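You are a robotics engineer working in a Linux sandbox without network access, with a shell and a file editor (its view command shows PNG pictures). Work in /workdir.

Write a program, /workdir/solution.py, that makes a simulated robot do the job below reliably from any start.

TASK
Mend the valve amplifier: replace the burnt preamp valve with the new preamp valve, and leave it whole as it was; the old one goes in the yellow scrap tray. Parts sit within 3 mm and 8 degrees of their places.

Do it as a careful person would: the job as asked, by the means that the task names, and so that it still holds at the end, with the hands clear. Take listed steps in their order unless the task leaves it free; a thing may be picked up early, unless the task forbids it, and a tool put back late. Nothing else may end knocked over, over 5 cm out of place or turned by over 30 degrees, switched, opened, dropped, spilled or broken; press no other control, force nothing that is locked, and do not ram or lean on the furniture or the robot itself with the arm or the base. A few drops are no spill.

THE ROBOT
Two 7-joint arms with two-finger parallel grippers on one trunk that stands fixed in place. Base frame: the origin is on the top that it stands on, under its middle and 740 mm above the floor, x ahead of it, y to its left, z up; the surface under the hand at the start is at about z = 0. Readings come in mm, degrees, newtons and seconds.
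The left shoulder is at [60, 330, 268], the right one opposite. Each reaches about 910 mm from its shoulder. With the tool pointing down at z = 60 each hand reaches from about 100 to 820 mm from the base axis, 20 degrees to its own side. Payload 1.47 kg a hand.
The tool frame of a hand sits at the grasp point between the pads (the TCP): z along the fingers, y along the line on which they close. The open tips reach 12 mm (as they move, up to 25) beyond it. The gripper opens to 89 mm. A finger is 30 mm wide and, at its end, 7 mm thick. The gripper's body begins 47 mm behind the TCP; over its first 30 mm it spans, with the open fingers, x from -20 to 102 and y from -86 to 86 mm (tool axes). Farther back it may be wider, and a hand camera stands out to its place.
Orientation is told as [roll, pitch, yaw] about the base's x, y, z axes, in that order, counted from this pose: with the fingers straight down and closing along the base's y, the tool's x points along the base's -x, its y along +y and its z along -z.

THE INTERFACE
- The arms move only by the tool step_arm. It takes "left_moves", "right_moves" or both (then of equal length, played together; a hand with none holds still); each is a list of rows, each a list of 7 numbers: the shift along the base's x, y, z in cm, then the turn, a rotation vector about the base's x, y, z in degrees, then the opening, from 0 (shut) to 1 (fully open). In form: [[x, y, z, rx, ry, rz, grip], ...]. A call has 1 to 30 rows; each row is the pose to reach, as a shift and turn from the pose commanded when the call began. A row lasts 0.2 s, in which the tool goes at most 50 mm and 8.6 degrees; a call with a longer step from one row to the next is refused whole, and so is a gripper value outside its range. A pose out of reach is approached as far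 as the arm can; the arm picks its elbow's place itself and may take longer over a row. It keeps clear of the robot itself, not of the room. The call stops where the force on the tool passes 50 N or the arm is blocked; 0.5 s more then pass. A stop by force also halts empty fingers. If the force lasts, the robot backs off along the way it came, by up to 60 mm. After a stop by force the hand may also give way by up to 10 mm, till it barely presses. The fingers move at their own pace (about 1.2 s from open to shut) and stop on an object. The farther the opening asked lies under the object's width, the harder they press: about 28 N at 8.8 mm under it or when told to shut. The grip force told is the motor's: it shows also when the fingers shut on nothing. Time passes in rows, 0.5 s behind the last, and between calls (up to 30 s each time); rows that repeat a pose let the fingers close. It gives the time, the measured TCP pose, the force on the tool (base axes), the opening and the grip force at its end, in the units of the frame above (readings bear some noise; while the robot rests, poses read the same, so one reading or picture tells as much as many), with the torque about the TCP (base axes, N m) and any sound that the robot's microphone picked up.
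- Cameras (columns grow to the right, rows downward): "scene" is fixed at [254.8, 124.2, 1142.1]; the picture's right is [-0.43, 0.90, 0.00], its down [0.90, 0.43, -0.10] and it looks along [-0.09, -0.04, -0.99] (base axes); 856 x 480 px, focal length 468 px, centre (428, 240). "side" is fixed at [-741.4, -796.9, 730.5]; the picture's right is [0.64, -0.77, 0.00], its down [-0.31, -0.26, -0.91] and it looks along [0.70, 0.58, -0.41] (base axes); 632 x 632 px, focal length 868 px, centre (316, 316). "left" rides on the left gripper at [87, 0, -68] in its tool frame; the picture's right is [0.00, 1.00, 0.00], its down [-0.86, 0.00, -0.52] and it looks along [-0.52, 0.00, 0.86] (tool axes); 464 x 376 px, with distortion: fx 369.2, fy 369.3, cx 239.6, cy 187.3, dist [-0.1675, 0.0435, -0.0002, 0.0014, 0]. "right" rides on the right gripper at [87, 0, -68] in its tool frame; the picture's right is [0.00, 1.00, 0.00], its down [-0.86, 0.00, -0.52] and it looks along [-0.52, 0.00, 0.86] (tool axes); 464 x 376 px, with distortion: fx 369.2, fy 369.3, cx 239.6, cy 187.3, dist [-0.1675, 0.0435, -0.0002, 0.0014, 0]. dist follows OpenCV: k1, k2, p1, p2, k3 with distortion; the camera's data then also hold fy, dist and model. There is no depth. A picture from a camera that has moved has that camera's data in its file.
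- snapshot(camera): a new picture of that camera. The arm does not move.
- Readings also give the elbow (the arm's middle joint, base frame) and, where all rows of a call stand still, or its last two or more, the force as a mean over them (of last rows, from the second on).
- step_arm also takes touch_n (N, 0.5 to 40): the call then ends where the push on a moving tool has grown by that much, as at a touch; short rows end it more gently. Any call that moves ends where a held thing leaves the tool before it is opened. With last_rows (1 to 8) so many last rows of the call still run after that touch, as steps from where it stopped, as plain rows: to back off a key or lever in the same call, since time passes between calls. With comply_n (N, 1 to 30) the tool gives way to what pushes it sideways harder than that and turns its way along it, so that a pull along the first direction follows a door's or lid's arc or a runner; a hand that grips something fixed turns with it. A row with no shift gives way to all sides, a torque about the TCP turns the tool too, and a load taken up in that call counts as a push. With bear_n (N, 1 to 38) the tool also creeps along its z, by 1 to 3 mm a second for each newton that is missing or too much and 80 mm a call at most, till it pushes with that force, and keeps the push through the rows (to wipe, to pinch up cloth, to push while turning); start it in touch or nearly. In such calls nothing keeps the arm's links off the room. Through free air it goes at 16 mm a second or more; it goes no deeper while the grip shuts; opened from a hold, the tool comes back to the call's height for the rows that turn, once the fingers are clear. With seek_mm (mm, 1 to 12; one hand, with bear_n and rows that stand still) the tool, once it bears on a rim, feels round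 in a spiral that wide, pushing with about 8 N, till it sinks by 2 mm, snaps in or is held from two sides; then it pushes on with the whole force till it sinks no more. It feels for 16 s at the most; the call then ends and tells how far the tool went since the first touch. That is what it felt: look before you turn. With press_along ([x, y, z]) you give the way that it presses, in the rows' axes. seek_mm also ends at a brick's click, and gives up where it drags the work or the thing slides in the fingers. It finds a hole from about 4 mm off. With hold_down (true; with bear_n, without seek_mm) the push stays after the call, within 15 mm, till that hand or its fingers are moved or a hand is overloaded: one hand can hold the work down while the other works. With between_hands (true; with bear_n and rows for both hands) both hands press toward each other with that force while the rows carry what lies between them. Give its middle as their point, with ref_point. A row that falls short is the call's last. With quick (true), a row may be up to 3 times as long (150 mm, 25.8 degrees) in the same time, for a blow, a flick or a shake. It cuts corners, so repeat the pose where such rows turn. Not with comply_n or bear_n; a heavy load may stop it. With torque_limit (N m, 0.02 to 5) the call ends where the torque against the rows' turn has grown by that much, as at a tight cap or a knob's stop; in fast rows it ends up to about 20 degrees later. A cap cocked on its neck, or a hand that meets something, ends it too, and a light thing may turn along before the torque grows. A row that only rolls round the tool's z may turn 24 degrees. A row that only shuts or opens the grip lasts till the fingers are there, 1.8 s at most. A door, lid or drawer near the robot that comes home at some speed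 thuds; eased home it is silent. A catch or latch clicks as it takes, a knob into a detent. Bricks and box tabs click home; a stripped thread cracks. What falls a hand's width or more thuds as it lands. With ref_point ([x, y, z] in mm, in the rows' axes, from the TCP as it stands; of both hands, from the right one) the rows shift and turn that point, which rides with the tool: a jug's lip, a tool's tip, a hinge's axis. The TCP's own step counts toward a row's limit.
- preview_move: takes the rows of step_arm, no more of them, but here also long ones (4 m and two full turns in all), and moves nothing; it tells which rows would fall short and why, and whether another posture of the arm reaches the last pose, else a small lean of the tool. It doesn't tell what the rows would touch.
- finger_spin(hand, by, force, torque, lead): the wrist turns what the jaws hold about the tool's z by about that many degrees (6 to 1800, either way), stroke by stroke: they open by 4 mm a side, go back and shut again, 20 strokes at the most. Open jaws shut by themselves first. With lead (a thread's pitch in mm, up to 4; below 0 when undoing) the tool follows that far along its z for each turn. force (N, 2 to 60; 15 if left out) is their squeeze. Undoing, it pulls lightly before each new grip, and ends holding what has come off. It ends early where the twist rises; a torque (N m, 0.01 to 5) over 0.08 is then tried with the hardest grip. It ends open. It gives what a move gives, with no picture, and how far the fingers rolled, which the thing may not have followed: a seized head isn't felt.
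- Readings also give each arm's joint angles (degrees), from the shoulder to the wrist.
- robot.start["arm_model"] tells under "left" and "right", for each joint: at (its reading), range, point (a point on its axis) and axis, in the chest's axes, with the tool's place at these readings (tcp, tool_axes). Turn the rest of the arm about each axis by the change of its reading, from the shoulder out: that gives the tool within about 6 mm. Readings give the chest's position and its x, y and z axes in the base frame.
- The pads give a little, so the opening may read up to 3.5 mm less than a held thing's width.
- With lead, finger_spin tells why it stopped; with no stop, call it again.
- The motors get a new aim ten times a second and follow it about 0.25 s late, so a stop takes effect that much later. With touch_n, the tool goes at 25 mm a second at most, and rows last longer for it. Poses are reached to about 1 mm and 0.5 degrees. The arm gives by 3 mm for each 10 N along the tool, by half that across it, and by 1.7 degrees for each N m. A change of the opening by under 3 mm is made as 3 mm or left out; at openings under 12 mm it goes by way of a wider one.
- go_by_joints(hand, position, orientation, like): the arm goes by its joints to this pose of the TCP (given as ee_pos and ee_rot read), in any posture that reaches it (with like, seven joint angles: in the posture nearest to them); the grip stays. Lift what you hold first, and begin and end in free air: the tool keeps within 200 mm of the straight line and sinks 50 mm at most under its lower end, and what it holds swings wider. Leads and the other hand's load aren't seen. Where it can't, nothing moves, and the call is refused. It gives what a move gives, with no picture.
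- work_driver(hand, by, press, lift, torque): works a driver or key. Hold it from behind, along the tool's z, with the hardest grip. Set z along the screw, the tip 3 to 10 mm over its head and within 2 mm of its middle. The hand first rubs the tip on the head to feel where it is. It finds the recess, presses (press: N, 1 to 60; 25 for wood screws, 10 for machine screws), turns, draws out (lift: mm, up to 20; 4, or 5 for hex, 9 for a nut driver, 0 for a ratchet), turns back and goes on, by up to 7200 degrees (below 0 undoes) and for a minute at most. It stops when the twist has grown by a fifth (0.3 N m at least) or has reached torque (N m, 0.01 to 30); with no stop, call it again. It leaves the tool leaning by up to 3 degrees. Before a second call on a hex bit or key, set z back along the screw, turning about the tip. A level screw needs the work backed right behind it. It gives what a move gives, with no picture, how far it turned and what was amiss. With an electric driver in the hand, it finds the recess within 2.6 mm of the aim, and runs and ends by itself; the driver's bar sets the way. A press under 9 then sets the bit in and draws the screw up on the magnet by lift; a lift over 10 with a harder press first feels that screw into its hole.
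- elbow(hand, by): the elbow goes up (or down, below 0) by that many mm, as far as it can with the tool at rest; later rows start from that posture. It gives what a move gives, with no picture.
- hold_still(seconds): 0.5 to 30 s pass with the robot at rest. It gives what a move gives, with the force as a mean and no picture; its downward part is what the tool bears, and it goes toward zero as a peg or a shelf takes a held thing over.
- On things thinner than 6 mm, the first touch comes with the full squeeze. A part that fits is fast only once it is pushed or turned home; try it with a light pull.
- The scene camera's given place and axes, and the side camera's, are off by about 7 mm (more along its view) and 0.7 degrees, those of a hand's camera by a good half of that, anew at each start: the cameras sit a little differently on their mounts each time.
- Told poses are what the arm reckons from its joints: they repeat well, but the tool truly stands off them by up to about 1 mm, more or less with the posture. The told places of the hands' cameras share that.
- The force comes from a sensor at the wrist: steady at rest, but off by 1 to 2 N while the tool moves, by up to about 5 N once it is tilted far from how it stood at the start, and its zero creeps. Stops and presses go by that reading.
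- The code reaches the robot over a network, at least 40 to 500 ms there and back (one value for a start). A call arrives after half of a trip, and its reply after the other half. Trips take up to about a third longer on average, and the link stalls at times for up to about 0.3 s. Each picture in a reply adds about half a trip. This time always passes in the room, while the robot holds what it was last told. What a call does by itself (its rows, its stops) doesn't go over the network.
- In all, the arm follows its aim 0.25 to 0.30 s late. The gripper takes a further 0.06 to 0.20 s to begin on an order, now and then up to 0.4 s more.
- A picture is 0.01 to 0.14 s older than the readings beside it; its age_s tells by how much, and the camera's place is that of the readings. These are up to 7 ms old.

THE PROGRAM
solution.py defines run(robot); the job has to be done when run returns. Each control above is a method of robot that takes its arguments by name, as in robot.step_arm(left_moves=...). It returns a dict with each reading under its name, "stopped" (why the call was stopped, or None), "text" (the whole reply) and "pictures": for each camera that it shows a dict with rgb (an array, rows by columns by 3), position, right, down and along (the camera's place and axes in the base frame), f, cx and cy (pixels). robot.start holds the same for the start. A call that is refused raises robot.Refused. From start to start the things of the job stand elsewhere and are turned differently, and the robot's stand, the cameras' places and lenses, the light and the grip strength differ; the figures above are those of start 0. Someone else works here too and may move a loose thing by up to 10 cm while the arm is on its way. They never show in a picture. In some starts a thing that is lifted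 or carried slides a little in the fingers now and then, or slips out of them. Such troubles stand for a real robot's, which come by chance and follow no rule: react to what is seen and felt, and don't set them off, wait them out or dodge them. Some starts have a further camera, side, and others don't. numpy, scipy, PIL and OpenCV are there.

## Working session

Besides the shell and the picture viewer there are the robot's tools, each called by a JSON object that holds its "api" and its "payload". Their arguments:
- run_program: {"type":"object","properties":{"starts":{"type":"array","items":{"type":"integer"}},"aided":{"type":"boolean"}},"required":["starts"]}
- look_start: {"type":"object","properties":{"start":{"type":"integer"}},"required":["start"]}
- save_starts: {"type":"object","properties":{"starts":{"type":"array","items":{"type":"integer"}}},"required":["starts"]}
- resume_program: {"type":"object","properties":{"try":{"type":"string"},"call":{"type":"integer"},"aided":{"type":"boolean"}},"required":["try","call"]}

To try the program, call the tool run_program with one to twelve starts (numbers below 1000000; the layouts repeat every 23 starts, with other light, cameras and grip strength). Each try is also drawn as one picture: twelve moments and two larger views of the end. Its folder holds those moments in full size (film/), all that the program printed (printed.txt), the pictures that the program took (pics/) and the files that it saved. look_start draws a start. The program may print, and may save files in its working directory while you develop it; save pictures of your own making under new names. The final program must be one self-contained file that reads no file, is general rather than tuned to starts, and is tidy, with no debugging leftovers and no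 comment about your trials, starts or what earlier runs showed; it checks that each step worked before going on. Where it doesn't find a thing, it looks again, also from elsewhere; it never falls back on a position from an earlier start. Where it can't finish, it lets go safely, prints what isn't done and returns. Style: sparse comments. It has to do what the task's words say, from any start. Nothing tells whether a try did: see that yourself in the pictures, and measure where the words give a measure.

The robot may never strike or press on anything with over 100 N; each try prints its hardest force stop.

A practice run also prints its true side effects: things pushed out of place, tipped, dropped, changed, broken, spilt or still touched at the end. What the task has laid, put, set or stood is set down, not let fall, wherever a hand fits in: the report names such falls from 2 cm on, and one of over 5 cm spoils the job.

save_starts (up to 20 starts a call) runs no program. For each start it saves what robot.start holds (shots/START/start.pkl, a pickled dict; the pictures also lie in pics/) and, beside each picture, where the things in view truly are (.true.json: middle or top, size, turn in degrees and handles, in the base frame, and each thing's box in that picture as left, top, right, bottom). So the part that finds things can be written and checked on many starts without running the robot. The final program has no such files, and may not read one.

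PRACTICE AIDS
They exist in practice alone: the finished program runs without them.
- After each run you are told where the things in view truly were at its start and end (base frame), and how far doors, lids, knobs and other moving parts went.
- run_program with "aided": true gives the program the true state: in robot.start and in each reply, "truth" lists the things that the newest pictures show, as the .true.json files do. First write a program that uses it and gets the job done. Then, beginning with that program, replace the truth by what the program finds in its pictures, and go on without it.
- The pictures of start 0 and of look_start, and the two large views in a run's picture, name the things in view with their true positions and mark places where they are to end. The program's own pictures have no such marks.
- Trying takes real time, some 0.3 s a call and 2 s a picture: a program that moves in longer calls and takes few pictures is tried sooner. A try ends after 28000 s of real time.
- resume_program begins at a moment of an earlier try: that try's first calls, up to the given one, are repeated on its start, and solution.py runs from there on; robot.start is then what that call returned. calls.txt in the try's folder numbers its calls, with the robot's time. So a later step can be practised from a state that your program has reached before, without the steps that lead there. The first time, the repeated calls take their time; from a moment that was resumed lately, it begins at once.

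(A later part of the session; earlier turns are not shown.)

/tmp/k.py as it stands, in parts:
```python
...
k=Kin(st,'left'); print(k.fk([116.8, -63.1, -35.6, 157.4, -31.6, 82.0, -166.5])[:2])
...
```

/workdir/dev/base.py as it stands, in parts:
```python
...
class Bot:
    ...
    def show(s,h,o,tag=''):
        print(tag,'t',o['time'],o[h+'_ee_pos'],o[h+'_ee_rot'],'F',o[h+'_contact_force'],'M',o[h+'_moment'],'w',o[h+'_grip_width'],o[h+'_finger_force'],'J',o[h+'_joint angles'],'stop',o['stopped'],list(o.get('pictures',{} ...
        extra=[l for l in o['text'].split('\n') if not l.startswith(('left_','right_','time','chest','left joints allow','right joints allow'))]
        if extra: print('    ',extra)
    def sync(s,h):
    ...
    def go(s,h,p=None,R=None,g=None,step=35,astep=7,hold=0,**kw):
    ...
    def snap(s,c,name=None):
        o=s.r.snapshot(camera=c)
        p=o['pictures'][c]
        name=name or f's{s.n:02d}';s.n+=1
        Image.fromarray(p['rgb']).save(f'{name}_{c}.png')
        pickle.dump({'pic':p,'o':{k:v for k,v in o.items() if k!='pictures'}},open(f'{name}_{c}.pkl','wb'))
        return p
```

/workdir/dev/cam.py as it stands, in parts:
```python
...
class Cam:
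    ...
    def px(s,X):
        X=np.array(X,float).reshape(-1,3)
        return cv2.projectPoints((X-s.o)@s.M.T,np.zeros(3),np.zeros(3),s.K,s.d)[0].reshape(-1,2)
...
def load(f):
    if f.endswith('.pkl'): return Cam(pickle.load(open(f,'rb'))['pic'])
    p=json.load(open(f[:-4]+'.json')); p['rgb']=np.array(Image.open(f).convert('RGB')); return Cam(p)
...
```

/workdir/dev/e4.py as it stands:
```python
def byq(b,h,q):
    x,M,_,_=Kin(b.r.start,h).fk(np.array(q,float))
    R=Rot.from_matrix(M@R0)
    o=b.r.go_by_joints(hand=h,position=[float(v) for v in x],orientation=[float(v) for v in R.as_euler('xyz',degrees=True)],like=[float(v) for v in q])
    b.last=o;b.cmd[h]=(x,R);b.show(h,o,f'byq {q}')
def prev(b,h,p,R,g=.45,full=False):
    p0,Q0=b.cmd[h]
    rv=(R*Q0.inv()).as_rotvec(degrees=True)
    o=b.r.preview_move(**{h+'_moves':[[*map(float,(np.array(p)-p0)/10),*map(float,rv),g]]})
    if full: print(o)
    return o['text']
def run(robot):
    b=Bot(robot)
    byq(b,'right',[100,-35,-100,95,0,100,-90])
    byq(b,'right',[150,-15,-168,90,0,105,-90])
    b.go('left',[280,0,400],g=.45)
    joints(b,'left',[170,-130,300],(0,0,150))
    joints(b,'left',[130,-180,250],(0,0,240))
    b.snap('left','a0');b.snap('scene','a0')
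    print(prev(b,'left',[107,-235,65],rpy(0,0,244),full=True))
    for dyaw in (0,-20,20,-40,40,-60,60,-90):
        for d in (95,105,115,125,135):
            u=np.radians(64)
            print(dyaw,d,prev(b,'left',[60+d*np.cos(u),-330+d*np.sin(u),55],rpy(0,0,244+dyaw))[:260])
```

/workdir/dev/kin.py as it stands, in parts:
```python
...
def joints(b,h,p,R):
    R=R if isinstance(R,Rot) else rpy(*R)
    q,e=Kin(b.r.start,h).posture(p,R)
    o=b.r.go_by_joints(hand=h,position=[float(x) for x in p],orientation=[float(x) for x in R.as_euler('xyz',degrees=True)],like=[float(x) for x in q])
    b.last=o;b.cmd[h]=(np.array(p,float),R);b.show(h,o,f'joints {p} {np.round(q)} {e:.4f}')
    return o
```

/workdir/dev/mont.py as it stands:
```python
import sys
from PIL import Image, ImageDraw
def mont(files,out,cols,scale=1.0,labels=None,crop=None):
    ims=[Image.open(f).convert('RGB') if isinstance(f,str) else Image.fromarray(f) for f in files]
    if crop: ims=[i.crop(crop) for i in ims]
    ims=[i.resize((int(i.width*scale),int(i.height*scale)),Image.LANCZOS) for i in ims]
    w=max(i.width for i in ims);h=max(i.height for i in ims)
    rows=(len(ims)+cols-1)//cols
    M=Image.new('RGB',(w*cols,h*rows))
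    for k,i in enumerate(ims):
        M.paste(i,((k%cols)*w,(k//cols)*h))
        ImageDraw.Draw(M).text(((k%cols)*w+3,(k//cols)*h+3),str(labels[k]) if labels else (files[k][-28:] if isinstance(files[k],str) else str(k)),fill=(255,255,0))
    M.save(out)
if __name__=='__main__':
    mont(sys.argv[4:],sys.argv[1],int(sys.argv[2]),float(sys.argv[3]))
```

{"api": "run_program", "payload": {"starts": [18], "aided": true}}

```text
start 18: the program ran to its end; ended at 18 s after 48 calls; force stops 0; side effects: none; picture: runs/006_start18/film.png
truly, at the start (base frame, mm): new preamp valve middle [35.0, -217.0, 10.0], turned 95.0 degrees; valve cage middle [135.0, 20.0, 115.0], turned -90.0 degrees; yellow scrap tray top [265.0, -332.0, 4.0], turned 90.0 degrees; amplifier leaflet middle [447.0, 123.0, 133.0], turned -94.0 degrees; valve amplifier middle [158.0, 20.0, 59.0], turned -90.0 degrees
truly, at the end (base frame, mm): new preamp valve middle [35.0, -217.0, 10.0], turned 95.0 degrees; valve cage middle [135.0, 20.0, 115.0], turned -90.0 degrees; yellow scrap tray top [265.0, -332.0, 4.0], turned 90.0 degrees; spare valve board middle [126.0, -211.0, 11.0], turned -80.0 degrees; valve amplifier middle [158.0, 20.0, 59.0], turned -90.0 degrees; blue harness lead middle [449.0, -310.0, 2.0]; blue mini plug middle [374.0, -328.0, 5.0], turned 90.0 degrees; yellow scrap tray middle [265.0, -332.0, 13.0], turned -90.0 degrees; blue mini plug middle [374.0, -292.0, 5.0], turned 90.0 degrees; blue mini plug middle [374.0, -188.0, 5.0], turned 90.0 degrees; blue mini plug middle [374.0, -222.0, 5.0], turned 90.0 degrees; blue mini plug middle [374.0, -258.0, 5.0], turned 90.0 degrees; blue harness lead middle [449.0, -240.0, 2.0]
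ow is in reach
40 135 every row is in reach
-60 95 left hand would fall short: row 1 (row 1: the arm would meet the other arm; short by 102.0 mm and 28.0 degrees; no clear posture reaches the last pose from here)
-60 105 left hand would fall short: row 1 (row 1: the arm would meet the robot's body; short by 33.0 mm and 9.0 degrees; no clear posture reaches the last pose from here)
-60 115 left hand would fall short: row 1 (row 1: the arm would meet the robot's body; short by 18.0 mm and 5.0 degrees; no clear posture reaches the last pose from here; it does with the tool turned by [-15.0, -1.0, 0.0] degrees about the base axes)
-60 125 every row is in reach
-60 135 every row is in reach
60 95 left hand would fall short: row 1 (row 1: the arm would meet the other arm; short by 50.0 mm and 15.0 degrees; no clear posture reaches the last pose from here)
60 105 left hand would fall short: row 1 (row 1: the arm would meet the robot's body; short by 32.0 mm and 10.0 degrees; no clear posture reaches the last pose from here)
60 115 left hand would fall short: row 1 (row 1: the arm would meet the robot's body; short by 28.0 mm and 9.0 degrees; no clear posture reaches the last pose from here; it does with the tool turned by [-8.0, 12.0, 0.0] degrees about the base axes)
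60 125 left hand would fall short: row 1 (row 1: the arm would meet the robot's body; short by 23.0 mm and 8.0 degrees; another posture of the arm reaches the last pose)
60 135 left hand would fall short: row 1 (row 1: the arm would meet the robot's body; short by 20.0 mm and 7.0 degrees; another posture of the arm reaches the last pose)
-90 95 left hand would fall short: row 1 (row 1: the arm would meet the robot's body; short by 73.0 mm and 31.0 degrees; no clear posture reaches the last pose from here)
-90 105 left hand would fall short: row 1 (row 1: the arm would meet the robot's body; short by 67.0 mm and 29.0 degrees; no clear posture reaches the last pose from here)
-90 115 left hand would fall short: row 1 (row 1: the arm would meet the robot's body; short by 55.0 mm and 23.0 degrees; no clear posture reaches the last pose from here; it does with the tool turned by [-28.0, -10.0, 0.0] degrees about the base axes)
-90 125 left hand would fall short: row 1 (row 1: the arm would meet the robot's body; short by 37.0 mm and 16.0 degrees; no clear posture reaches the last pose from here; it does with the tool turned by [-14.0, -5.0, 0.0] degrees about the base axes)
-90 135 every row is in reach
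```

```bash
cd /workdir; cut -c1-330 runs/006_start18/printed.txt | head -60
```

```text
byq [100, -35, -100, 95, 0, 100, -90] t 2.4 [476.0, -363.6, 294.4] [-22.2, 34.3, -92.4] F [-0.3, -0.9, 1.3] M [0.0, -0.11, -0.07] w 88.8 0.1 J [99.6, -37.7, -97.8, 94.8, -2.1, 100.2, -87.6] stop None []
byq [150, -15, -168, 90, 0, 105, -90] t 4.3 [457.8, -463.4, 275.1] [-29.9, 3.0, -108.6] F [-0.9, -1.0, -0.3] M [0.14, -0.09, -0.1] w 88.8 0.0 J [141.2, -15.9, -157.6, 89.7, -2.0, 105.4, -87.8] stop None []
go [280.   0. 400.] t 5.9 [279.6, -0.2, 400.1] [-0.1, 0.0, -0.1] F [-0.2, -0.5, 0.7] M [0.07, -0.03, -0.01] w 40.0 0.1 J [39.5, -14.7, 13.9, 103.5, 3.6, 90.8, -127.1] stop None []
joints [170, -130, 300] [ 77.  -1.   0. 106.  -0.  75.  47.] 0.0000 t 10.2 [170.5, -129.7, 300.0] [-0.2, 0.0, 149.8] F [0.0, -0.1, 0.3] M [0.01, 0.0, 0.0] w 40.0 0.1 J [65.2, -1.2, 11.2, 106.4, 0.1, 74.9, 46.2] stop None []
joints [130, -180, 250] [ 82.   8.  -0. 104.  -0.  68. 142.] 0.0000 t 12.9 [129.7, -180.4, 249.3] [0.1, -0.1, -120.1] F [0.1, -0.2, 0.4] M [0.02, 0.02, 0.0] w 40.0 0.0 J [79.1, 7.8, 3.4, 104.1, -0.5, 68.0, 142.6] stop None []
{'stopped': None, 'text': 'left hand would fall short: row 1 (row 1: the arm would meet the other arm; short by 41.0 mm and 1.0 degrees; no clear posture reaches the last pose from here; it does with the tool turned by [-14.0, -5.0, 0.0] degrees about the base axes)', 'left hand would fall short': 'row 1 (row 1: the arm would me
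left hand would fall short: row 1 (row 1: the arm would meet the other arm; short by 41.0 mm and 1.0 degrees; no clear posture reaches the last pose from here; it does with the tool turned by [-14.0, -5.0, 0.0] degrees about the base axes)
0 95 left hand would fall short: row 1 (row 1: the arm would meet the other arm; short by 102.0 mm and 2.0 degrees; no clear posture reaches the last pose from here; it does with the tool turned by [-28.0, -10.0, 0.0] degrees about the base axes)
0 105 left hand would fall short: row 1 (row 1: the arm would meet the other arm; short by 46.0 mm and 1.0 degrees; no clear posture reaches the last pose from here; it does with the tool turned by [-14.0, -5.0, 0.0] degrees about the base axes)
0 115 left hand would fall short: row 1 (row 1: the arm would meet the robot's body; short by 15.0 mm and 0.0 degrees; no clear posture reaches the last pose from here; it does with the tool turned by [-14.0, -5.0, 0.0] degrees about the base axes)
0 125 every row is in reach
0 135 every row is in reach
-20 95 left hand would fall short: row 1 (row 1: the arm would meet the other arm; short by 104.0 mm and 8.0 degrees; no clear posture reaches the last pose from here)
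-20 105 left hand would fall short: row 1 (row 1: the arm would meet the other arm; short by 51.0 mm and 4.0 degrees; no clear posture reaches the last pose from here; it does with the tool turned by [-15.0, 0.0, 0.0] degrees about the base axes)
-20 115 left hand would fall short: row 1 (row 1: the arm would meet the other arm; short by 21.0 mm and 2.0 degrees; no clear posture reaches the last pose from here; it does with the tool turned by [-11.0, -10.0, 0.0] degrees about the base axes)
-20 125 every row is in reach
-20 135 every row is in reach
20 95 left hand would fall short: row 1 (row 1: the arm would meet the other arm; short by 108.0 mm and 13.0 degrees; no clear posture reaches the last pose from here)
20 105 left hand would fall short: row 1 (row 1: the arm would meet the other arm; short by 52.0 mm and 6.0 degrees; no clear posture reaches the last pose from here; it does with the tool turned by [-15.0, 2.0, 0.0] degrees about the base axes)
20 115 left hand would fall short: row 1 (row 1: the arm would meet the robot's body; short by 20.0 mm and 2.0 degrees; no clear posture reaches the last pose from here; it does with the tool turned by [2.0, 15.0, 0.0] degrees about the base axes)
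20 125 every row is in reach
20 135 every row is in reach
-40 95 left hand would fall short: row 1 (row 1: the arm would meet the other arm; short by 109.0 mm and 18.0 degrees; no clear posture reaches the last pose from here)
-40 105 left hand would fall short: row 1 (row 1: the arm would meet the other arm; short by 46.0 mm and 8.0 degrees; no clear posture reaches the last pose from here)
-40 115 every row is in reach
-40 125 every row is in reach
-40 135 every row is in reach
40 95 left hand would fall short: row 1 (row 1: the arm would meet the other arm; short by 105.0 mm and 23.0 degrees; no clear posture reaches the last pose from here)
40 105 left hand would fall short: row 1 (row 1: the arm would meet the robot's body; short by 33.0 mm and 7.0 degrees; no clear posture reaches the last pose from here; it does with the tool turned by [-4.0, 15.0, 0.0] degrees about the base axes)
40 115 every row is in reach
40 125 every row is in reach
40 135 every row is in reach
-60 95 left hand would fall short: row 1 (row 1: the arm would meet the other arm; short by 102.0 mm and 28.0 degrees; no clear posture reaches the last pose from here)
-60 105 left hand would fall short: row 1 (row 1: the arm would meet the robot's body; short by 33.0 mm and 9.0 degrees; no clear posture reaches the last pose from here)
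-60 115 left hand would fall short: row 1 (row 1: the arm would meet the robot's body; short by 18.0 mm and 5.0 degrees; no clear posture reaches the last pose from here; it does with the tool turned by [-15.0, -1.0, 0.0] degrees about the base axes)
-60 125 every row is in reach
-60 135 every row is in reach
60 95 left hand would fall short: row 1 (row 1: the arm would meet the other arm; short by 50.0 mm and 15.0 degrees; no clear posture reaches the last pose from here)
60 105 left hand would fall short: row 1 (row 1: the arm would meet the robot's body; short by 32.0 mm and 10.0 degrees; no clear posture reaches the last pose from here)
60 115 left hand would fall short: row 1 (row 1: the arm would meet the robot's body; short by 28.0 mm and 9.0 degrees; no clear posture reaches the last pose from here; it does with the tool turned by [-8.0, 12.0, 0.0] degrees about the base axes)
60 125 left hand would fall short: row 1 (row 1: the arm would meet the robot's body; short by 23.0 mm and 8.0 degrees; another posture of the arm reaches the last pose)
60 135 left hand would fall short: row 1 (row 1: the arm would meet the robot's body; short by 20.0 mm and 7.0 degrees; another posture of the arm reaches the last pose)
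-90 95 left hand would fall short: row 1 (row 1: the arm would meet the robot's body; short by 73.0 mm and 31.0 degrees; no clear posture reaches the last pose from here)
-90 105 left hand would fall short: row 1 (row 1: the arm would meet the robot's body; short by 67.0 mm and 29.0 degrees; no clear posture reaches the last pose from here)
-90 115 left hand would fall short: row 1 (row 1: the arm would meet the robot's body; short by 55.0 mm and 23.0 degrees; no clear posture reaches the last pose from here; it does with the tool turned by [-28.0, -10.0, 0.0] degrees about the base axes)
-90 125 left hand would fall short: row 1 (row 1: the arm would meet the robot's body; short by 37.0 mm and 16.0 degrees; no clear posture reaches the last pose from here; it does with the tool turned by [-14.0, -5.0, 0.0] degrees about the base axes)
-90 135 every row is in reach
```

```bash
cd /workdir; python3 - <<'E'
import sys; sys.path.insert(0,'dev')
from cam import *
from mont import mont
ims=[]
def crop(f,X,r=55):
    c=load(f);u,v=c.px(X)[0].astype(int)
    im=np.pad(c.rgb,((r,r),(r,r),(0,0)))[v:v+2*r,u:u+2*r]
    return im
ims=[crop('runs/006_start18/a0_left.pkl',[35,-217,10]),crop('runs/005_start0/a8_left.pkl',[107,-235,39]),crop('runs/005_start0/b1_left.pkl',[107,-235,39]),crop('runs/003_start0/s09_right.pkl',[107,-235,39]),crop('runs/005_start0/a5_left.pkl',[265,-332,129],80)[::1,::1],crop('runs/005_start0/b3_left.pkl',[135,76,68]),crop('runs/004_start0/a9_left.pkl',[135,20,100],70),crop('runs/004_start0/b7_left.pkl',[135,76,89],80)]
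ims=[cv2.resize((255*(i/255.)**.75).astype(np.uint8),(440,440),interpolation=cv2.INTER_CUBIC) for i in ims]
mont(ims,'/tmp/a.png',4)
E
```

```text
(no output)
```

View /tmp/a.png

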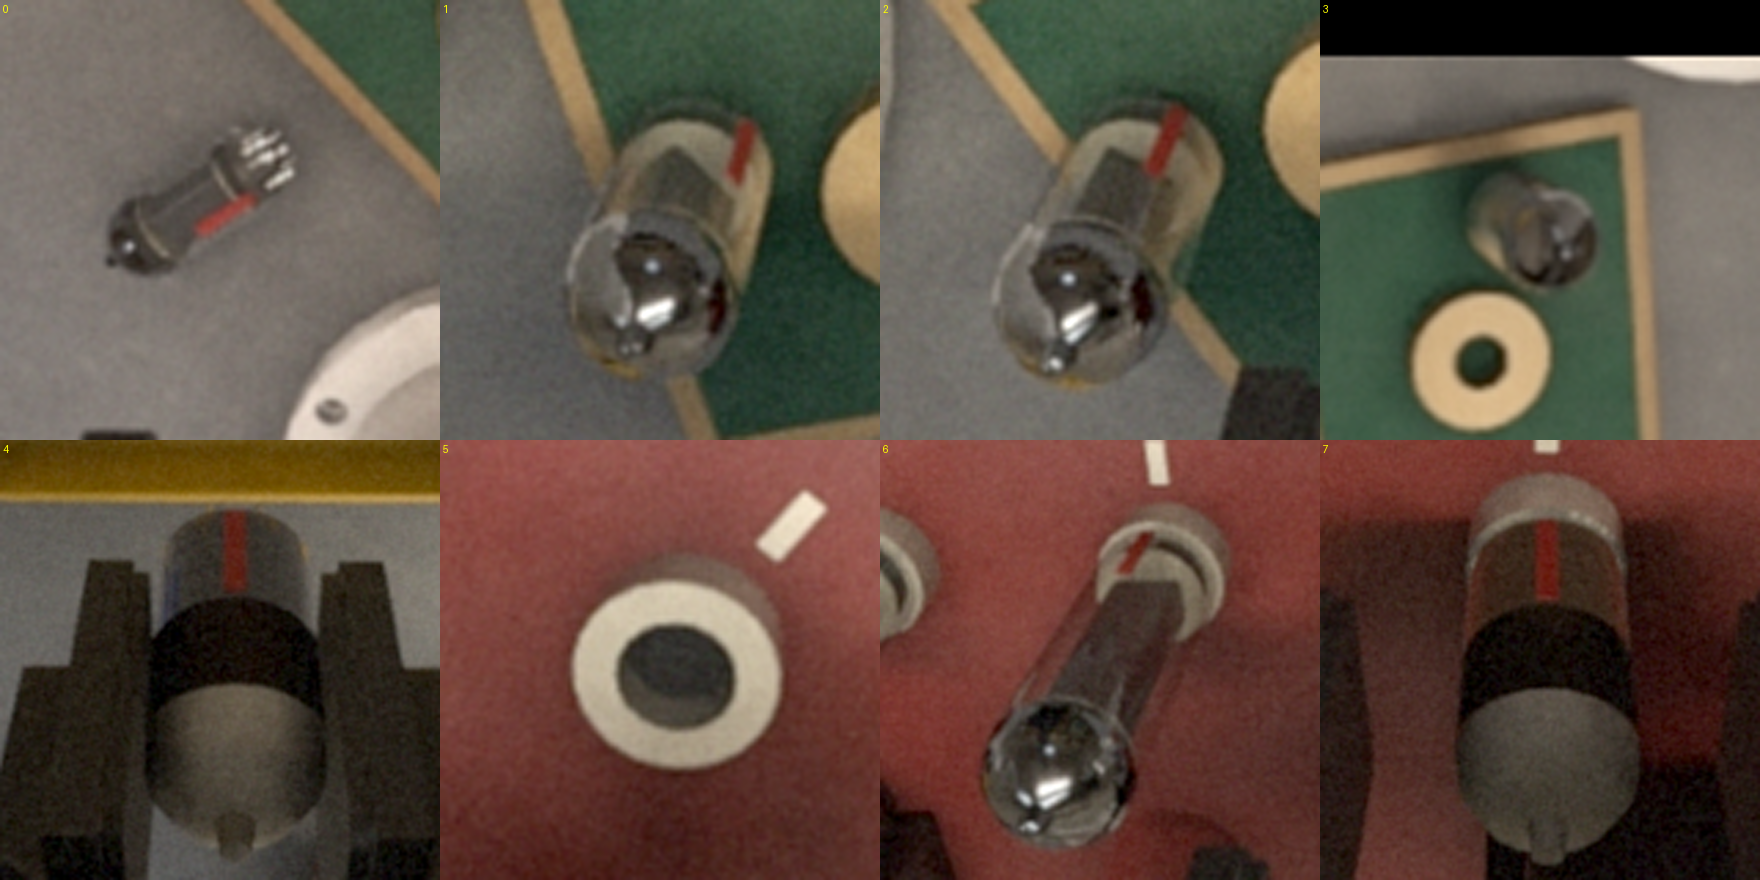

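```bash
cd /workdir; sed -i "s/^        print(tag,'t'/        log(tag,'t'/; s/if extra: print(/if extra: log(/" dev/base.py; cat >> dev/base.py <<'E'
def log(*a):
    with open('log.txt','a') as f: print(*a,file=f)
E
sed -n '1,/^def run/p' dev/e4.py | head -n -1 >> dev/kin.py
cat > dev/e5.py <<'E'
def run(robot):
    b=Bot(robot)
    b.go('right',[330,-420,400])
    joints(b,'right',[330,-420,400],(0,0,-130))
    joints(b,'right',[330,-330,400],(0,0,90))
    joints(b,'right',[330,-220,380],(0,-59,90))
    joints(b,'left',[330,0,290],(0,0,90))
    b.go('left',g=.45); b.snap('right','a0')
    b.go('left',g=1); b.snap('right','a1')
    b.go('left',R=(0,0,180),g=.24); b.snap('right','a2')
    b.go('left',R=(0,0,270)); b.snap('right','a3')
    b.go('left',[330,0,220],R=(0,0,180)); b.snap('right','a4')
    b.go('left',R=(0,0,90)); b.snap('right','a5')
E
cat dev/base.py dev/kin.py dev/e5.py > solution.py
```

```text
(no output)
```

{"api": "run_program", "payload": {"starts": [2], "aided": true}}

```text
start 2: the program ran to its end; ended at 36 s after 17 calls; force stops 0; side effects: none; picture: runs/007_start2/film.png
truly, at the start (base frame, mm): new preamp valve middle [115.0, -221.0, 39.0], turned 76.0 degrees; valve cage middle [135.0, 70.0, 115.0], turned -90.0 degrees; yellow scrap tray top [265.0, -282.0, 4.0], turned 90.0 degrees; amplifier leaflet middle [466.0, 230.0, 133.0], turned -84.0 degrees; blue mini plug middle [374.0, -208.0, 5.0], turned 90.0 degrees; blue mini plug middle [374.0, -172.0, 5.0], turned 90.0 degrees; blue mini plug middle [374.0, -242.0, 5.0], turned 90.0 degrees; blue mini plug middle [374.0, -138.0, 5.0], turned 90.0 degrees; blue mini plug middle [374.0, -278.0, 5.0], turned 90.0 degrees; blue mini plug middle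 [374.0, -102.0, 5.0], turned 90.0 degrees; yellow scrap tray middle [265.0, -282.0, 13.0], turned -90.0 degrees; blue harness lead middle [449.0, -189.0, 2.0]; blue harness lead middle [449.0, -259.0, 2.0]; blue harness lead middle [449.0, -119.0, 2.0]; valve amplifier middle [158.0, 70.0, 59.0], turned -90.0 degrees; spare valve board middle [127.0, -186.0, 11.0], turned -105.0 degrees
truly, at the end (base frame, mm): new preamp valve middle [115.0, -221.0, 39.0], turned 76.0 degrees; power valve middle [135.0, 70.0, 100.0], turned -90.0 degrees; valve shield middle [135.0, 126.0, 89.0], turned -90.0 degrees; valve cage middle [135.0, 70.0, 115.0], turned -90.0 degrees; yellow scrap tray top [265.0, -282.0, 4.0], turned 90.0 degrees; blue mini plug middle [374.0, -102.0, 5.0], turned 90.0 degrees; valve amplifier middle [158.0, 70.0, 59.0], turned -90.0 degrees; blue mini plug middle [374.0, -138.0, 5.0], turned 90.0 degrees; blue harness lead middle [449.0, -119.0, 2.0]; blue mini plug middle [374.0, -172.0, 5.0], turned 90.0 degrees; amplifier leaflet middle [466.0, 230.0, 133.0], turned -84.0 degrees; blue mini plug middle [374.0, -208.0, 5.0], turned 90.0 degrees; blue harness lead middle [449.0, -189.0, 2.0]; blue mini plug middle [374.0, -242.0, 5.0], turned 90.0 degrees; spare valve board middle [127.0, -186.0, 11.0], turned -105.0 degrees; blue mini plug middle [374.0, -278.0, 5.0], turned 90.0 degrees
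```

```bash
cd /workdir; cut -c1-200 runs/007_start2/log.txt; python3 - <<'E'
import sys; sys.path.insert(0,'dev')
from cam import *
from mont import mont
ims=[]
for n,z0 in (('a0',290),('a1',290),('a2',290),('a3',290),('a4',220),('a5',220)):
    c=load(f'runs/007_start2/{n}_right.pkl')
    xs=np.arange(-130,130,.5);zs=np.arange(240,-50,-.5)
    X,Z=np.meshgrid(xs,zs)
    uv=c.px(np.c_[330+X.ravel(),0*X.ravel(),z0+Z.ravel()]).astype(np.float32).reshape(*X.shape,2)
    im=cv2.remap(c.rgb,uv[...,0],uv[...,1],cv2.INTER_LINEAR); im=(255*(im/255.)**.6).astype(np.uint8)
    for x in range(-120,121,20): im[::4,int((x+130)*2)]=(0,255,0) if x else (255,0,0)
    for z in range(-40,240,20): im[int((240-z)*2),::4]=(0,255,0) if z else (255,0,0)
    ims.append(im)
mont(ims,'/tmp/a.png',3)
E
```

```text
go [ 330. -420.  400.] t 2.2 [330.0, -420.7, 400.3] [0.2, 0.0, 0.1] F [-0.1, 0.1, 0.1] M [-0.01, -0.03, 0.0] w 88.9 0.2 J [54.3, -54.0, -35.9, 117.0, -29.9, 108.4, -159.2] stop None []
joints [330, -420, 400] [-18. -35.   0. 120.   0.  95. -68.] 0.0000 t 5.1 [330.2, -419.4, 400.1] [-0.2, -0.2, -130.0] F [-0.1, -0.1, 0.2] M [0.01, -0.01, 0.0] w 88.9 0.1 J [-17.6, -34.8, -0.4, 119.5, 
joints [330, -330, 400] [  0. -38.  -0. 121.  -0.  96.  90.] 0.0000 t 9.3 [330.0, -330.1, 399.9] [0.1, 0.1, 90.0] F [0.0, -0.2, -0.1] M [0.02, 0.0, 0.01] w 88.9 0.0 J [-1.3, -37.6, 0.8, 121.3, 0.4, 96
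joints [330, -220, 380] [-15. -37.  -6. 140.  52.  99.  69.] 0.0000 t 11.7 [329.9, -220.2, 379.8] [0.0, -58.8, 89.9] F [-0.3, 1.0, -1.5] M [0.12, -0.02, -0.04] w 88.9 0.2 J [-14.1, -37.3, -6.3, 140.2,
joints [330, 0, 290] [ 51. -10.   0. 118.  -0.  73. -39.] 0.0000 t 14.9 [329.7, -0.4, 290.3] [0.2, 0.1, 90.1] F [0.0, 0.0, -0.1] M [0.0, 0.0, 0.0] w 88.9 0.1 J [45.7, -10.0, 4.6, 117.4, 1.0, 72.7, -40
go [330.   0. 290.] t 16.8 [329.8, -0.1, 290.1] [0.2, 0.1, 90.1] F [0.2, -0.1, -0.2] M [0.01, 0.02, 0.0] w 40.3 0.1 J [45.7, -10.0, 4.5, 117.4, 1.1, 72.7, -40.1] stop None []
go [330.   0. 290.] t 19.3 [329.8, -0.1, 290.0] [0.2, 0.1, 90.1] F [-0.2, -0.2, -0.2] M [0.02, -0.03, 0.0] w 88.9 0.1 J [45.7, -10.0, 4.5, 117.4, 1.1, 72.7, -40.1] stop None []
go [330.   0. 290.] t 23.3 [329.8, -0.5, 289.3] [0.2, 0.1, -179.9] F [0.2, -0.2, -0.1] M [0.03, 0.03, 0.01] w 21.6 0.0 J [41.8, -10.3, 8.3, 117.8, 1.6, 72.2, 49.6] stop None []
go [330.   0. 290.] t 27.4 [330.0, 0.0, 290.1] [0.1, 0.1, -89.8] F [0.0, -0.1, -0.2] M [0.02, 0.0, 0.0] w 21.6 0.1 J [33.1, -10.5, 16.2, 117.5, 3.0, 72.7, 138.3] stop None []
go [330.   0. 220.] t 31.5 [330.5, -0.1, 219.8] [-0.1, 0.0, -179.9] F [0.1, -0.2, 0.0] M [0.03, 0.01, 0.0] w 21.6 0.1 J [38.6, -7.6, 11.6, 126.5, 1.7, 61.0, 49.4] stop None []
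go [330.   0. 220.] t 35.7 [330.2, -0.2, 219.8] [0.0, 0.0, 89.8] F [0.0, -0.3, 0.0] M [0.04, -0.01, 0.01] w 21.6 0.2 J [43.0, -7.6, 7.4, 126.6, 1.1, 60.9, -40.4] stop None []
```

View /tmp/a.png

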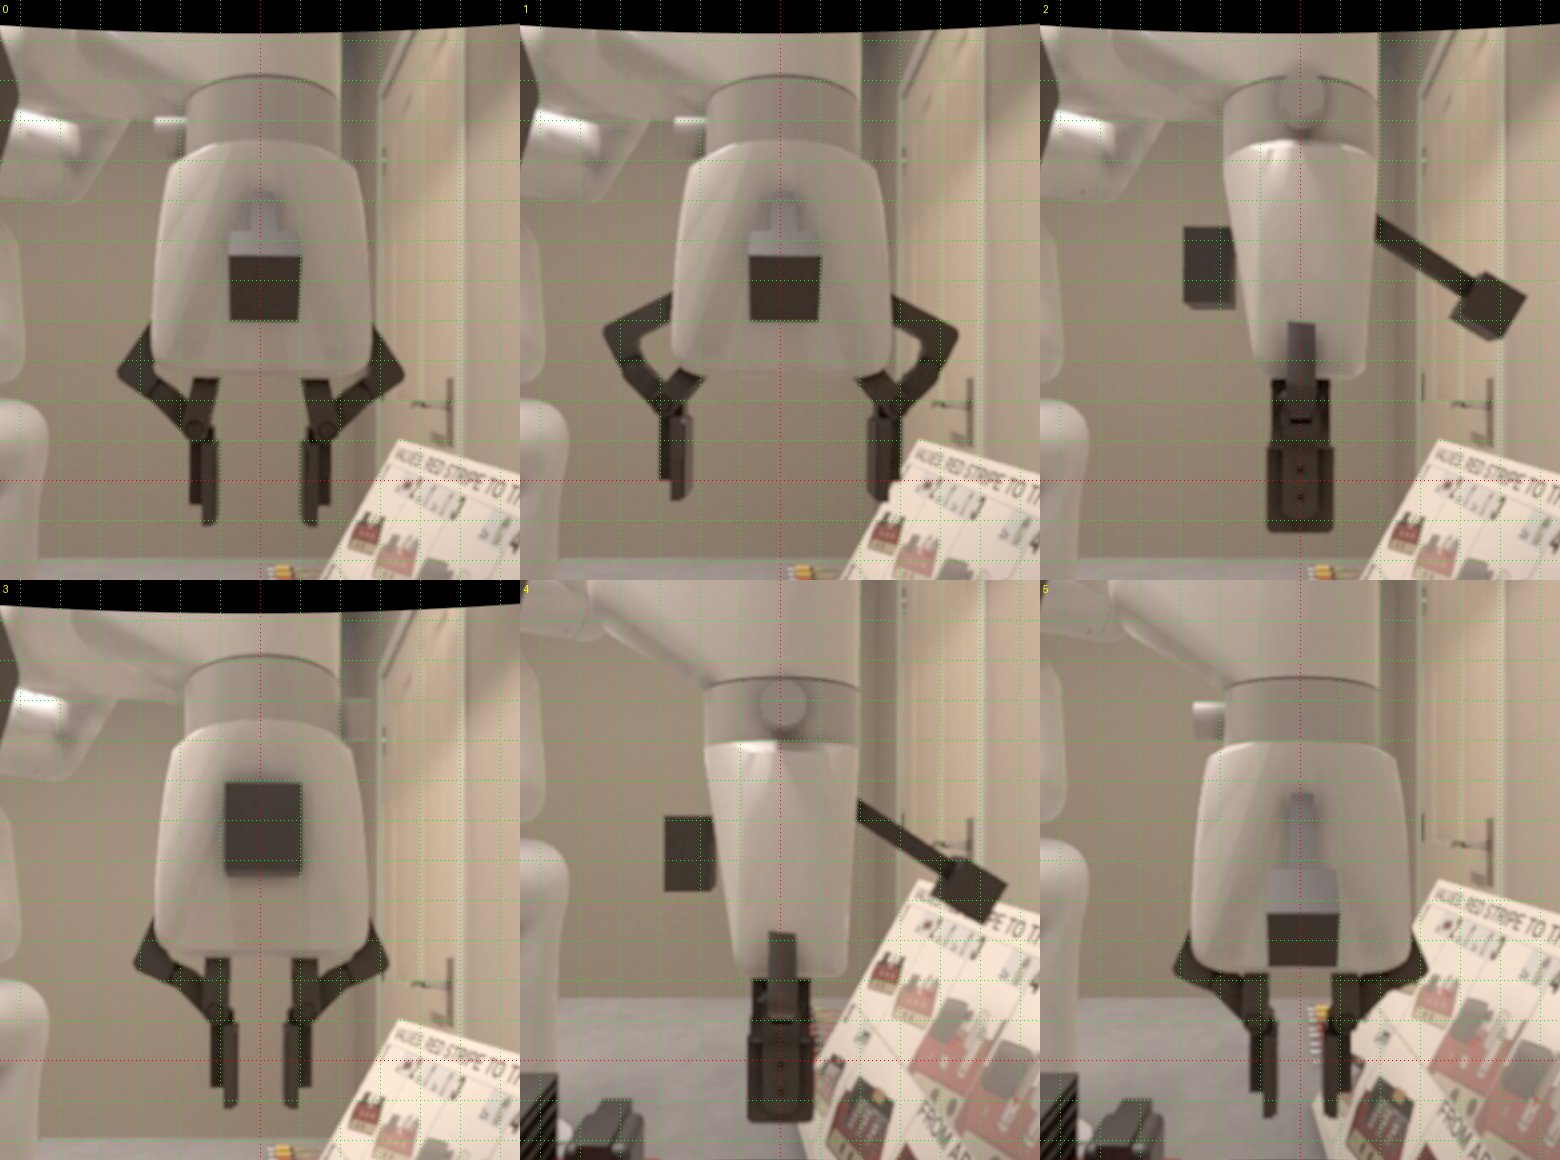

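```bash
cd /workdir; cat > dev/p1_core.py <<'E'
import cv2
import numpy as np
from scipy import ndimage, optimize
from scipy.spatial.transform import Rotation

UP = np.array([0., 0., 1.])
DOWN = np.diag([-1., 1., -1.])
OPEN = 88.9
EYE = np.array([87., 0., -68.])


class Trouble(Exception):
    pass


def unit(v):
    return v / np.linalg.norm(v, axis=-1, keepdims=True)


def spin(rotvec):
    return cv2.Rodrigues(np.radians(np.asarray(rotvec, float)))[0]


def rotvec(M):
    return Rotation.from_matrix(M).as_rotvec(degrees=True)


def wrap(deg):
    return (deg + 180) % 360 - 180


def bearing(v):
    return np.degrees(np.arctan2(v[1], v[0]))


def tool(yaw, pitch=0., roll=0.):
    return spin([0, 0, yaw]) @ spin([0, pitch, 0]) @ spin([roll, 0, 0]) @ DOWN


def swing_twist(T):
    axis = np.cross(-UP, T[:, 2])
    swing = axis / max(np.linalg.norm(axis), 1e-9) * np.degrees(np.arccos(np.clip(-T[2, 2], -1, 1)))
    return swing, bearing((spin(-swing) @ T @ DOWN)[:, 0])


class Arm:
    def __init__(self, robot, side):
        self.robot, self.side = robot, side
        start = robot.start
        model, chest = start['arm_model'][side], np.array(start['chest position'])
        self.at, self.limits = np.array(model['at']), np.array(model['range'])
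        self.points, self.axes = np.array(model['point']) + chest, unit(np.array(model['axis']))
        self.tcp = np.array(model['tcp']) + chest
        self.tool_axes = Rotation.from_matrix(np.array(model['tool_axes']).T).as_matrix()
        self.shoulder = self.points[0]
        self.grip = OPEN
        self.read(start)
        self.p, self.T = self.pos, self.rot

    def read(self, reply):
        get = lambda key: np.array(reply[f'{self.side}_{key}'], float)
        self.pos, self.force, self.moment = get('ee_pos'), get('contact_force'), get('moment')
        self.rot = tool(*get('ee_rot')[::-1])
        self.width, self.joints = float(get('grip_width')), get('joint angles')
        self.text = reply['text']

    def forward(self, q):
        M, t, points, axes = np.eye(3), np.zeros(3), [], []
        for point, axis, angle in zip(self.points, self.axes, q - self.at):
            points.append(M @ point + t)
            axes.append(M @ axis)
            Q = spin(axis * angle)
            t, M = t + M @ (point - Q @ point), M @ Q
        return M @ self.tcp + t, M @ self.tool_axes, np.array(points), np.array(axes)

    def wrist_angle(self, p, T):
        return wrap(swing_twist(T)[1] - 180 - bearing(p - self.shoulder))

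    def posture(self, p, T):
        """Elbow-up joint angles for a pose, or None."""
        sign = self.axes[0, 2]
        q = np.array([sign * bearing(p - self.shoulder), -20, 0, 130, 0, 90, -sign * self.wrist_angle(p, T)])
        for i in range(45):
            x, M, points, axes = self.forward(q)
            error = np.r_[(p - x) / 300, cv2.Rodrigues(T @ M.T)[0].ravel()]
            J = np.r_[np.cross(axes, x - points).T / 300, axes.T]
            inverse = J.T @ np.linalg.inv(J @ J.T + 1e-4 * np.eye(6))
            relax = -np.radians(q) * [0, 0, .5, 0, .15, 0, 0] * (i < 35)
            dq = inverse @ error + (np.eye(7) - inverse @ J) @ relax
            dq *= min(1, .3 / max(abs(dq).max(), 1e-9))
            q = np.clip(q + np.degrees(dq), self.limits[:, 0] + 3, self.limits[:, 1] - 3)
        return q if np.linalg.norm(error) < 2e-3 else None

    def path(self, p0, T0, p, T, step, turn):
        """Poses along a line; the wrist turns the way that keeps it inside its range."""
        (s0, w0), (s1, _) = swing_twist(T0), swing_twist(T)
        around = wrap(bearing(p - self.shoulder) - bearing(p0 - self.shoulder))
        twist = self.wrist_angle(p, T) - self.wrist_angle(p0, T0) + around
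        n = int(max(np.linalg.norm(p - p0) / step, np.hypot(twist, np.linalg.norm(s1 - s0)) / turn)) + 1
        return [(p0 + (p - p0) * k, spin(s0 + (s1 - s0) * k) @ tool(w0 + twist * k)) for k in np.arange(1, n + 1) / n]

    def rows(self, poses):
        return [[*map(float, np.r_[(p - self.p) / 10, rotvec(T @ self.T.T)]), self.grip / OPEN] for p, T in poses]

    def play(self, poses, **options):
        reply = self.robot.step_arm(**{f'{self.side}_moves': self.rows(poses)}, **options)
        self.read(reply)
        done = not reply['stopped'] and 'out of reach' not in self.text
        self.p, self.T = poses[-1] if done and 'bear_n' not in options else (self.pos, self.rot)
        return done

    def move(self, p=None, T=None, grip=None, step=35, turn=7.5, rest=0, **options):
        p = self.p if p is None else np.array(p, float)
        self.grip = self.grip if grip is None else float(grip)
        poses = self.path(self.p, self.T, p, self.T if T is None else T, step, turn)
        poses += poses[-1:] * rest
        size = 20 if len(poses) > 20 and abs(rotvec(poses[19][1] @ self.T.T)).max() > 60 else 30
        return all(self.play(poses[i:i + size], **options) for i in range(0, len(poses), size))

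    def reaches(self, poses):
        reply = self.robot.preview_move(**{f'{self.side}_moves': self.rows(poses)})
        return 'every row is in reach' in reply['text']

    def by_joints(self, p, T, q):
        angles = Rotation.from_matrix(T @ DOWN).as_euler('xyz', degrees=True)
        try:
            reply = self.robot.go_by_joints(hand=self.side, position=[*map(float, p)],
                                            orientation=[*map(float, angles)], like=[*map(float, q)])
        except self.robot.Refused:
            return False
        self.read(reply)
        done = not reply['stopped'] and np.linalg.norm(self.pos - p) < 5
        self.p, self.T = (np.array(p, float), T) if done else (self.pos, self.rot)
        return done
E
cat > dev/dbg.py <<'E'

import pickle as _pk
def log(*a):
    with open('log.txt','a') as f: print(*[np.round(x,2) if isinstance(x,(np.ndarray,float)) else x for x in a],file=f)
class Spy:
    def __init__(s,r): s.r=r; s.start=r.start; s.Refused=r.Refused; s.n=0; s.truth={}; s.tag=''; s.note(r.start); s.pics=[]
    def note(s,o):
        for t in o.get('truth',[]): s.truth[t['name']+('_top' if 'top' in t else '')]=t
    def __getattr__(s,name):
        def call(**kw):
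            s.n+=1
            try: o=getattr(s.r,name)(**kw)
            except s.Refused as e:
                log(s.n,name,'REFUSED',str(e)[:200]); raise
            s.note(o)
            opt={k:v for k,v in kw.items() if not k.endswith('_moves') and k not in('position','orientation','like','hand')}
            h='right' if 'right_moves' in kw or kw.get('hand')=='right' else 'left'
            if name=='snapshot':
                p=dict(o['pictures'][kw['camera']]); p.pop('rgb')
                s.pics.append(dict(n=s.n,tag=s.tag,cam=kw['camera'],pic=p,truth=o.get('truth'),pos=s.last['left_ee_pos'],rot=s.last['left_ee_rot'],w=s.last['left_grip_width']))
                cv2.imwrite(f"v{s.n:03d}_{s.tag}.png",o['pictures'][kw['camera']]['rgb'][...,::-1])
                _pk.dump(s.pics,open('pics.pkl','wb'))
                log(s.n,'snap',s.tag)
            elif name=='preview_move': log(s.n,'preview',o['text'][:170])
            else:
                s.last=o
                extra=[l[:150] for l in o['text'].split('\n') if not l.startswith(('left_','right_','time','chest','left joints allow','right joints allow'))]
                log(s.n,name[:4],h[0],'t',o['time'],o[h+'_ee_pos'],o[h+'_ee_rot'],'F',o[h+'_contact_force'],'M',o[h+'_moment'],'w',o[h+'_grip_width'],'J',[int(j) for j in o[h+'_joint angles']],opt or '',extra or '')
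            return o
        return call
E
cat > dev/a1.py <<'E'

def run(robot):
    robot=Spy(robot); robot.last=robot.start
    L,R=Arm(robot,'left'),Arm(robot,'right')
    def snap(tag,c='left'):
        robot.tag=tag; robot.snapshot(camera=c)
    def tr(n): return np.array(robot.truth[n]['centre'],float)
    def jump(p,T):
        p=np.array(p,float); q=L.posture(p,T)
        return q is not None and L.by_joints(p,T,q)
    def view(P,yaw,dist,tag,pitch=0):
        T=tool(yaw,pitch); p=np.array(P)-T@(EYE+dist*unit(np.array([-.47,0,.88])))
        if L.reaches(L.path(L.p,L.T,p,T,60,20)) and L.move(p,T,rest=1): snap(tag)
    for q in ([100,-30,-100,95,0,70,-90],[150,-10,-168,80,0,75,-90]):
        x,M,_,_=R.forward(np.array(q,float)); R.by_joints(x,M,q)
    snap('scene','scene')
    L.move(L.p*[1,1,0]+[0,0,400])
    jump([250,30,400],tool(150)); snap('survey')
    jump([160,-120,330],tool(240)); snap('survey')
    jump([190,-200,330],tool(180)); snap('survey')
    V=tr('new preamp valve')
    a=bearing(V-R.shoulder)+180
    for y in (a-70,a-35,min(a+20,262)): view(V,y,260,'vfar')
    for y in (min(a+20,262),a-25,a-70): view(V,y,185,'vnear')
    L.move(L.p*[1,1,0]+[0,0,300])
    C=tr('valve cage')*[1,1,0]
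    for y,d in ((240,300),(170,230),(90,170),(10,230)): view(C+[10,0,150],y,d,'cage')
    L.move(C+[0,0,230],tool(90),grip=40)
    L.move(C+[0,0,179],step=8,touch_n=5); L.move(grip=0); snap('cagegrip')
    L.move(C+[0,0,200],step=4); L.move(C+[0,0,280],step=15); snap('cageup')
    K=np.array([190,600,0.])
    L.move([290,250,280],step=25); L.move([290,450,280],step=25); L.move(K+[0,0,280],step=25); L.move(K+[0,0,125],step=20); snap('cageup')
    L.move(K+[0,0,118.5],step=2,rest=1); L.move(grip=40); L.move(K+[0,0,230]); snap('cagepark')
    S=C+[0,56,0]
    L.move([300,400,230]); L.move([280,200,230]); L.move(S+[0,0,220])
    for y,d in ((170,220),(90,200),(0,200)): view(S+[0,-10,70],y,d,'open')
    L.move(S+[0,0,150],tool(0),grip=42,rest=1); snap('shieldover')
    L.move(S+[0,0,112],step=8,touch_n=5); L.move(grip=0); snap('shieldgrip')
    L.move(S+[0,0,135],step=4); L.move(S+[0,0,200],step=15); snap('shieldup')
    H=np.array([280,450,0.])
    L.move([280,200,200],tool(60),step=25); L.move(H+[0,0,200],tool(120),step=25); L.move(H+[0,0,60],step=25); L.move(H+[0,0,45],step=3,touch_n=2)
    L.move(grip=42); L.move(H+[0,0,130]); snap('shieldpark'); L.move(H+[0,0,200])
    L.move([280,200,200],tool(60)); L.move(S+[0,0,200],tool(0)); L.move(S+[0,0,150],rest=1); snap('oldover')
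    L.move(S+[0,0,110],step=8,touch_n=5); L.move(grip=0); snap('oldgrip')
    L.move(S+[0,0,125],step=2); L.move(S+[0,0,200],step=15); snap('oldup')
    Y=np.array(robot.truth['yellow scrap tray_top']['top'],float)*[1,1,0]
    L.move([260,-100,200],tool(60),step=25); L.move(Y+[0,0,170],tool(90),step=25); snap('tray')
    Y=np.array(robot.truth['yellow scrap tray_top']['top'],float)*[1,1,0]
    L.move(Y+[0,0,170]); L.move(Y+[0,0,60],step=20); L.move(Y+[0,0,45],step=3,touch_n=2); L.move(grip=40); L.move(Y+[0,0,170]); snap('trayafter')
    L.move([220,-180,220],tool(170)); snap('survey2')
    t=robot.truth['new preamp valve']; V=tr('new preamp valve'); log('valve',t)
    if t['tilt']>10: return
    a=bearing(V-R.shoulder)+180; yaw=min(a,255); stripe=t['yaw']-90
    pitch=-18 if np.linalg.norm((V-R.shoulder)[:2])<130 else 0
    T=tool(yaw,pitch); G=V+[0,0,21]
    L.move(G-T[:,2]*130,T,grip=42); L.move(G-T[:,2]*45,rest=1); snap('newover'); log('valve',robot.truth['new preamp valve'])
    L.move(G,step=8,touch_n=3); L.move(grip=0); snap('newgrip')
    L.move(G+[0,0,30],step=8); L.move(G+[40,10,120],step=20); snap('newup')
    W=np.array([285,C[1]-190,0.])
    L.move(W+[0,0,180],tool(170,pitch),step=25); stripe+=170-yaw
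    L.move(W+[0,0,56],step=20); L.move(W+[0,0,40],step=3,touch_n=2); L.move(grip=42); L.move(L.p-L.T[:,2]*80)
    for y in (240,150,60,-30): view(W+[0,0,25],y,190,'work')
    t=robot.truth['new preamp valve']; V=tr('new preamp valve'); log('valve',t,stripe); stripe=t['yaw']-90
    az=bearing(V-L.shoulder)+180; yaw=az+np.clip(wrap(stripe-180-az),-160,160); off=wrap(stripe-180-yaw)
    G=V*[1,1,0]+[0,0,48]
    L.move(G+[0,0,80],tool(yaw)); L.move(G+[0,0,45],rest=1); snap('newover')
    L.move(G,step=8,touch_n=3); L.move(grip=0); snap('newgrip')
    L.move(G+[0,0,30],step=8); snap('newup'); L.move(G+[0,0,152],step=20)
    L.move(S+[0,0,200],tool(-off),step=25); L.move(S+[0,0,150],step=15,rest=1); snap('insert')
    L.move(S+[0,0,121],step=8,rest=2); snap('insert'); log('valve',robot.truth['new preamp valve'])
    L.move(S+[0,0,105],step=2,touch_n=4)
    L.move(rest=12,bear_n=18); snap('pushed'); log('valve',robot.truth['new preamp valve'])
    L.move(L.p+[0,0,1.3],rest=2); L.move(L.p-[0,0,1.3],rest=1)
    L.move(grip=40); L.move(S+[0,0,150],tool(0),rest=1); snap('seated'); L.move(S+[0,0,200])
    L.move([280,200,200],tool(60)); L.move(H+[0,0,200],tool(120),grip=42); L.move(H+[0,0,100],rest=1); snap('shieldpark')
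    H=tr('valve shield')*[1,1,0]; L.move(H+[0,0,100]); L.move(H+[0,0,52],step=8,touch_n=3); L.move(grip=0); snap('shieldgrip')
    L.move(H+[0,0,200],step=20); L.move([280,200,200],tool(60),step=25); L.move(S+[0,0,200],tool(0),step=25); L.move(S+[0,0,172],step=10,rest=1); snap('shieldup')
    L.move(S+[0,0,108],step=4,touch_n=3); L.move(grip=42); L.move(S+[0,0,150],rest=1); snap('shieldover'); L.move(S+[0,0,230])
    L.move([280,200,230],tool(60)); L.move([300,400,230],tool(90)); L.move(K+[0,0,230],grip=40,rest=1); snap('cagepark')
    K=tr('valve cage')*[1,1,0]; L.move(K+[0,0,160]); L.move(K+[0,0,119],step=8,touch_n=5); L.move(grip=0); snap('cagegrip')
    L.move(K+[0,0,280],step=20); L.move([290,450,280],step=25); L.move([290,250,280],step=25); L.move(C+[0,0,280],step=25); snap('cageup')
    L.move(C+[0,0,205],step=10,rest=1,touch_n=5); snap('cagelow'); L.move(C+[0,0,178.5],step=3,touch_n=6,rest=1)
    L.move(grip=40); L.move(C+[0,0,280],grip=80); snap('done')
E
cat dev/p1_core.py dev/dbg.py dev/a1.py > solution.py
```

```text
(no output)
```

{"api": "run_program", "payload": {"starts": [1], "aided": true}}

```text
start 1: the program ran to its end; ended at 279 s after 194 calls; force stops 0; side effects: none; picture: runs/008_start1/film.png
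truly, at the start (base frame, mm): new preamp valve middle [131.0, -202.0, 39.0], turned -113.0 degrees; valve cage middle [135.0, 20.0, 115.0], turned -90.0 degrees; yellow scrap tray top [265.0, -332.0, 4.0], turned 90.0 degrees; amplifier leaflet middle [460.0, 141.0, 133.0], turned -88.0 degrees; valve amplifier middle [158.0, 20.0, 59.0], turned -90.0 degrees; yellow scrap tray middle [265.0, -332.0, 13.0], turned -90.0 degrees; blue mini plug middle [374.0, -152.0, 5.0], turned 90.0 degrees; blue mini plug middle [374.0, -258.0, 5.0], turned 90.0 degrees; blue mini plug middle [374.0, -292.0, 5.0], turned 90.0 degrees; blue mini plug middle [374.0, -222.0, 5.0], turned 90.0 degrees; blue mini plug middle [374.0, -328.0, 5.0], turned 90.0 degrees; blue mini plug middle [374.0, -188.0, 5.0], turned 90.0 degrees
truly, at the end (base frame, mm): new preamp valve middle [135.0, 76.0, 89.0], turned -105.0 degrees; valve cage middle [135.0, 46.0, 119.0], turned -90.0 degrees; burnt preamp valve middle [264.0, -332.0, 31.0], turned 19.0 degrees; yellow scrap tray top [265.0, -332.0, 4.0], turned 90.0 degrees; valve amplifier middle [158.0, 20.0, 59.0], turned -90.0 degrees; spare valve board middle [88.0, -197.0, 11.0], turned -93.0 degrees; amplifier leaflet middle [460.0, 141.0, 133.0], turned -88.0 degrees; blue mini plug middle [374.0, -152.0, 5.0], turned 90.0 degrees; blue mini plug middle [374.0, -188.0, 5.0], turned 90.0 degrees; blue mini plug middle [374.0, -222.0, 5.0], turned 90.0 degrees
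```

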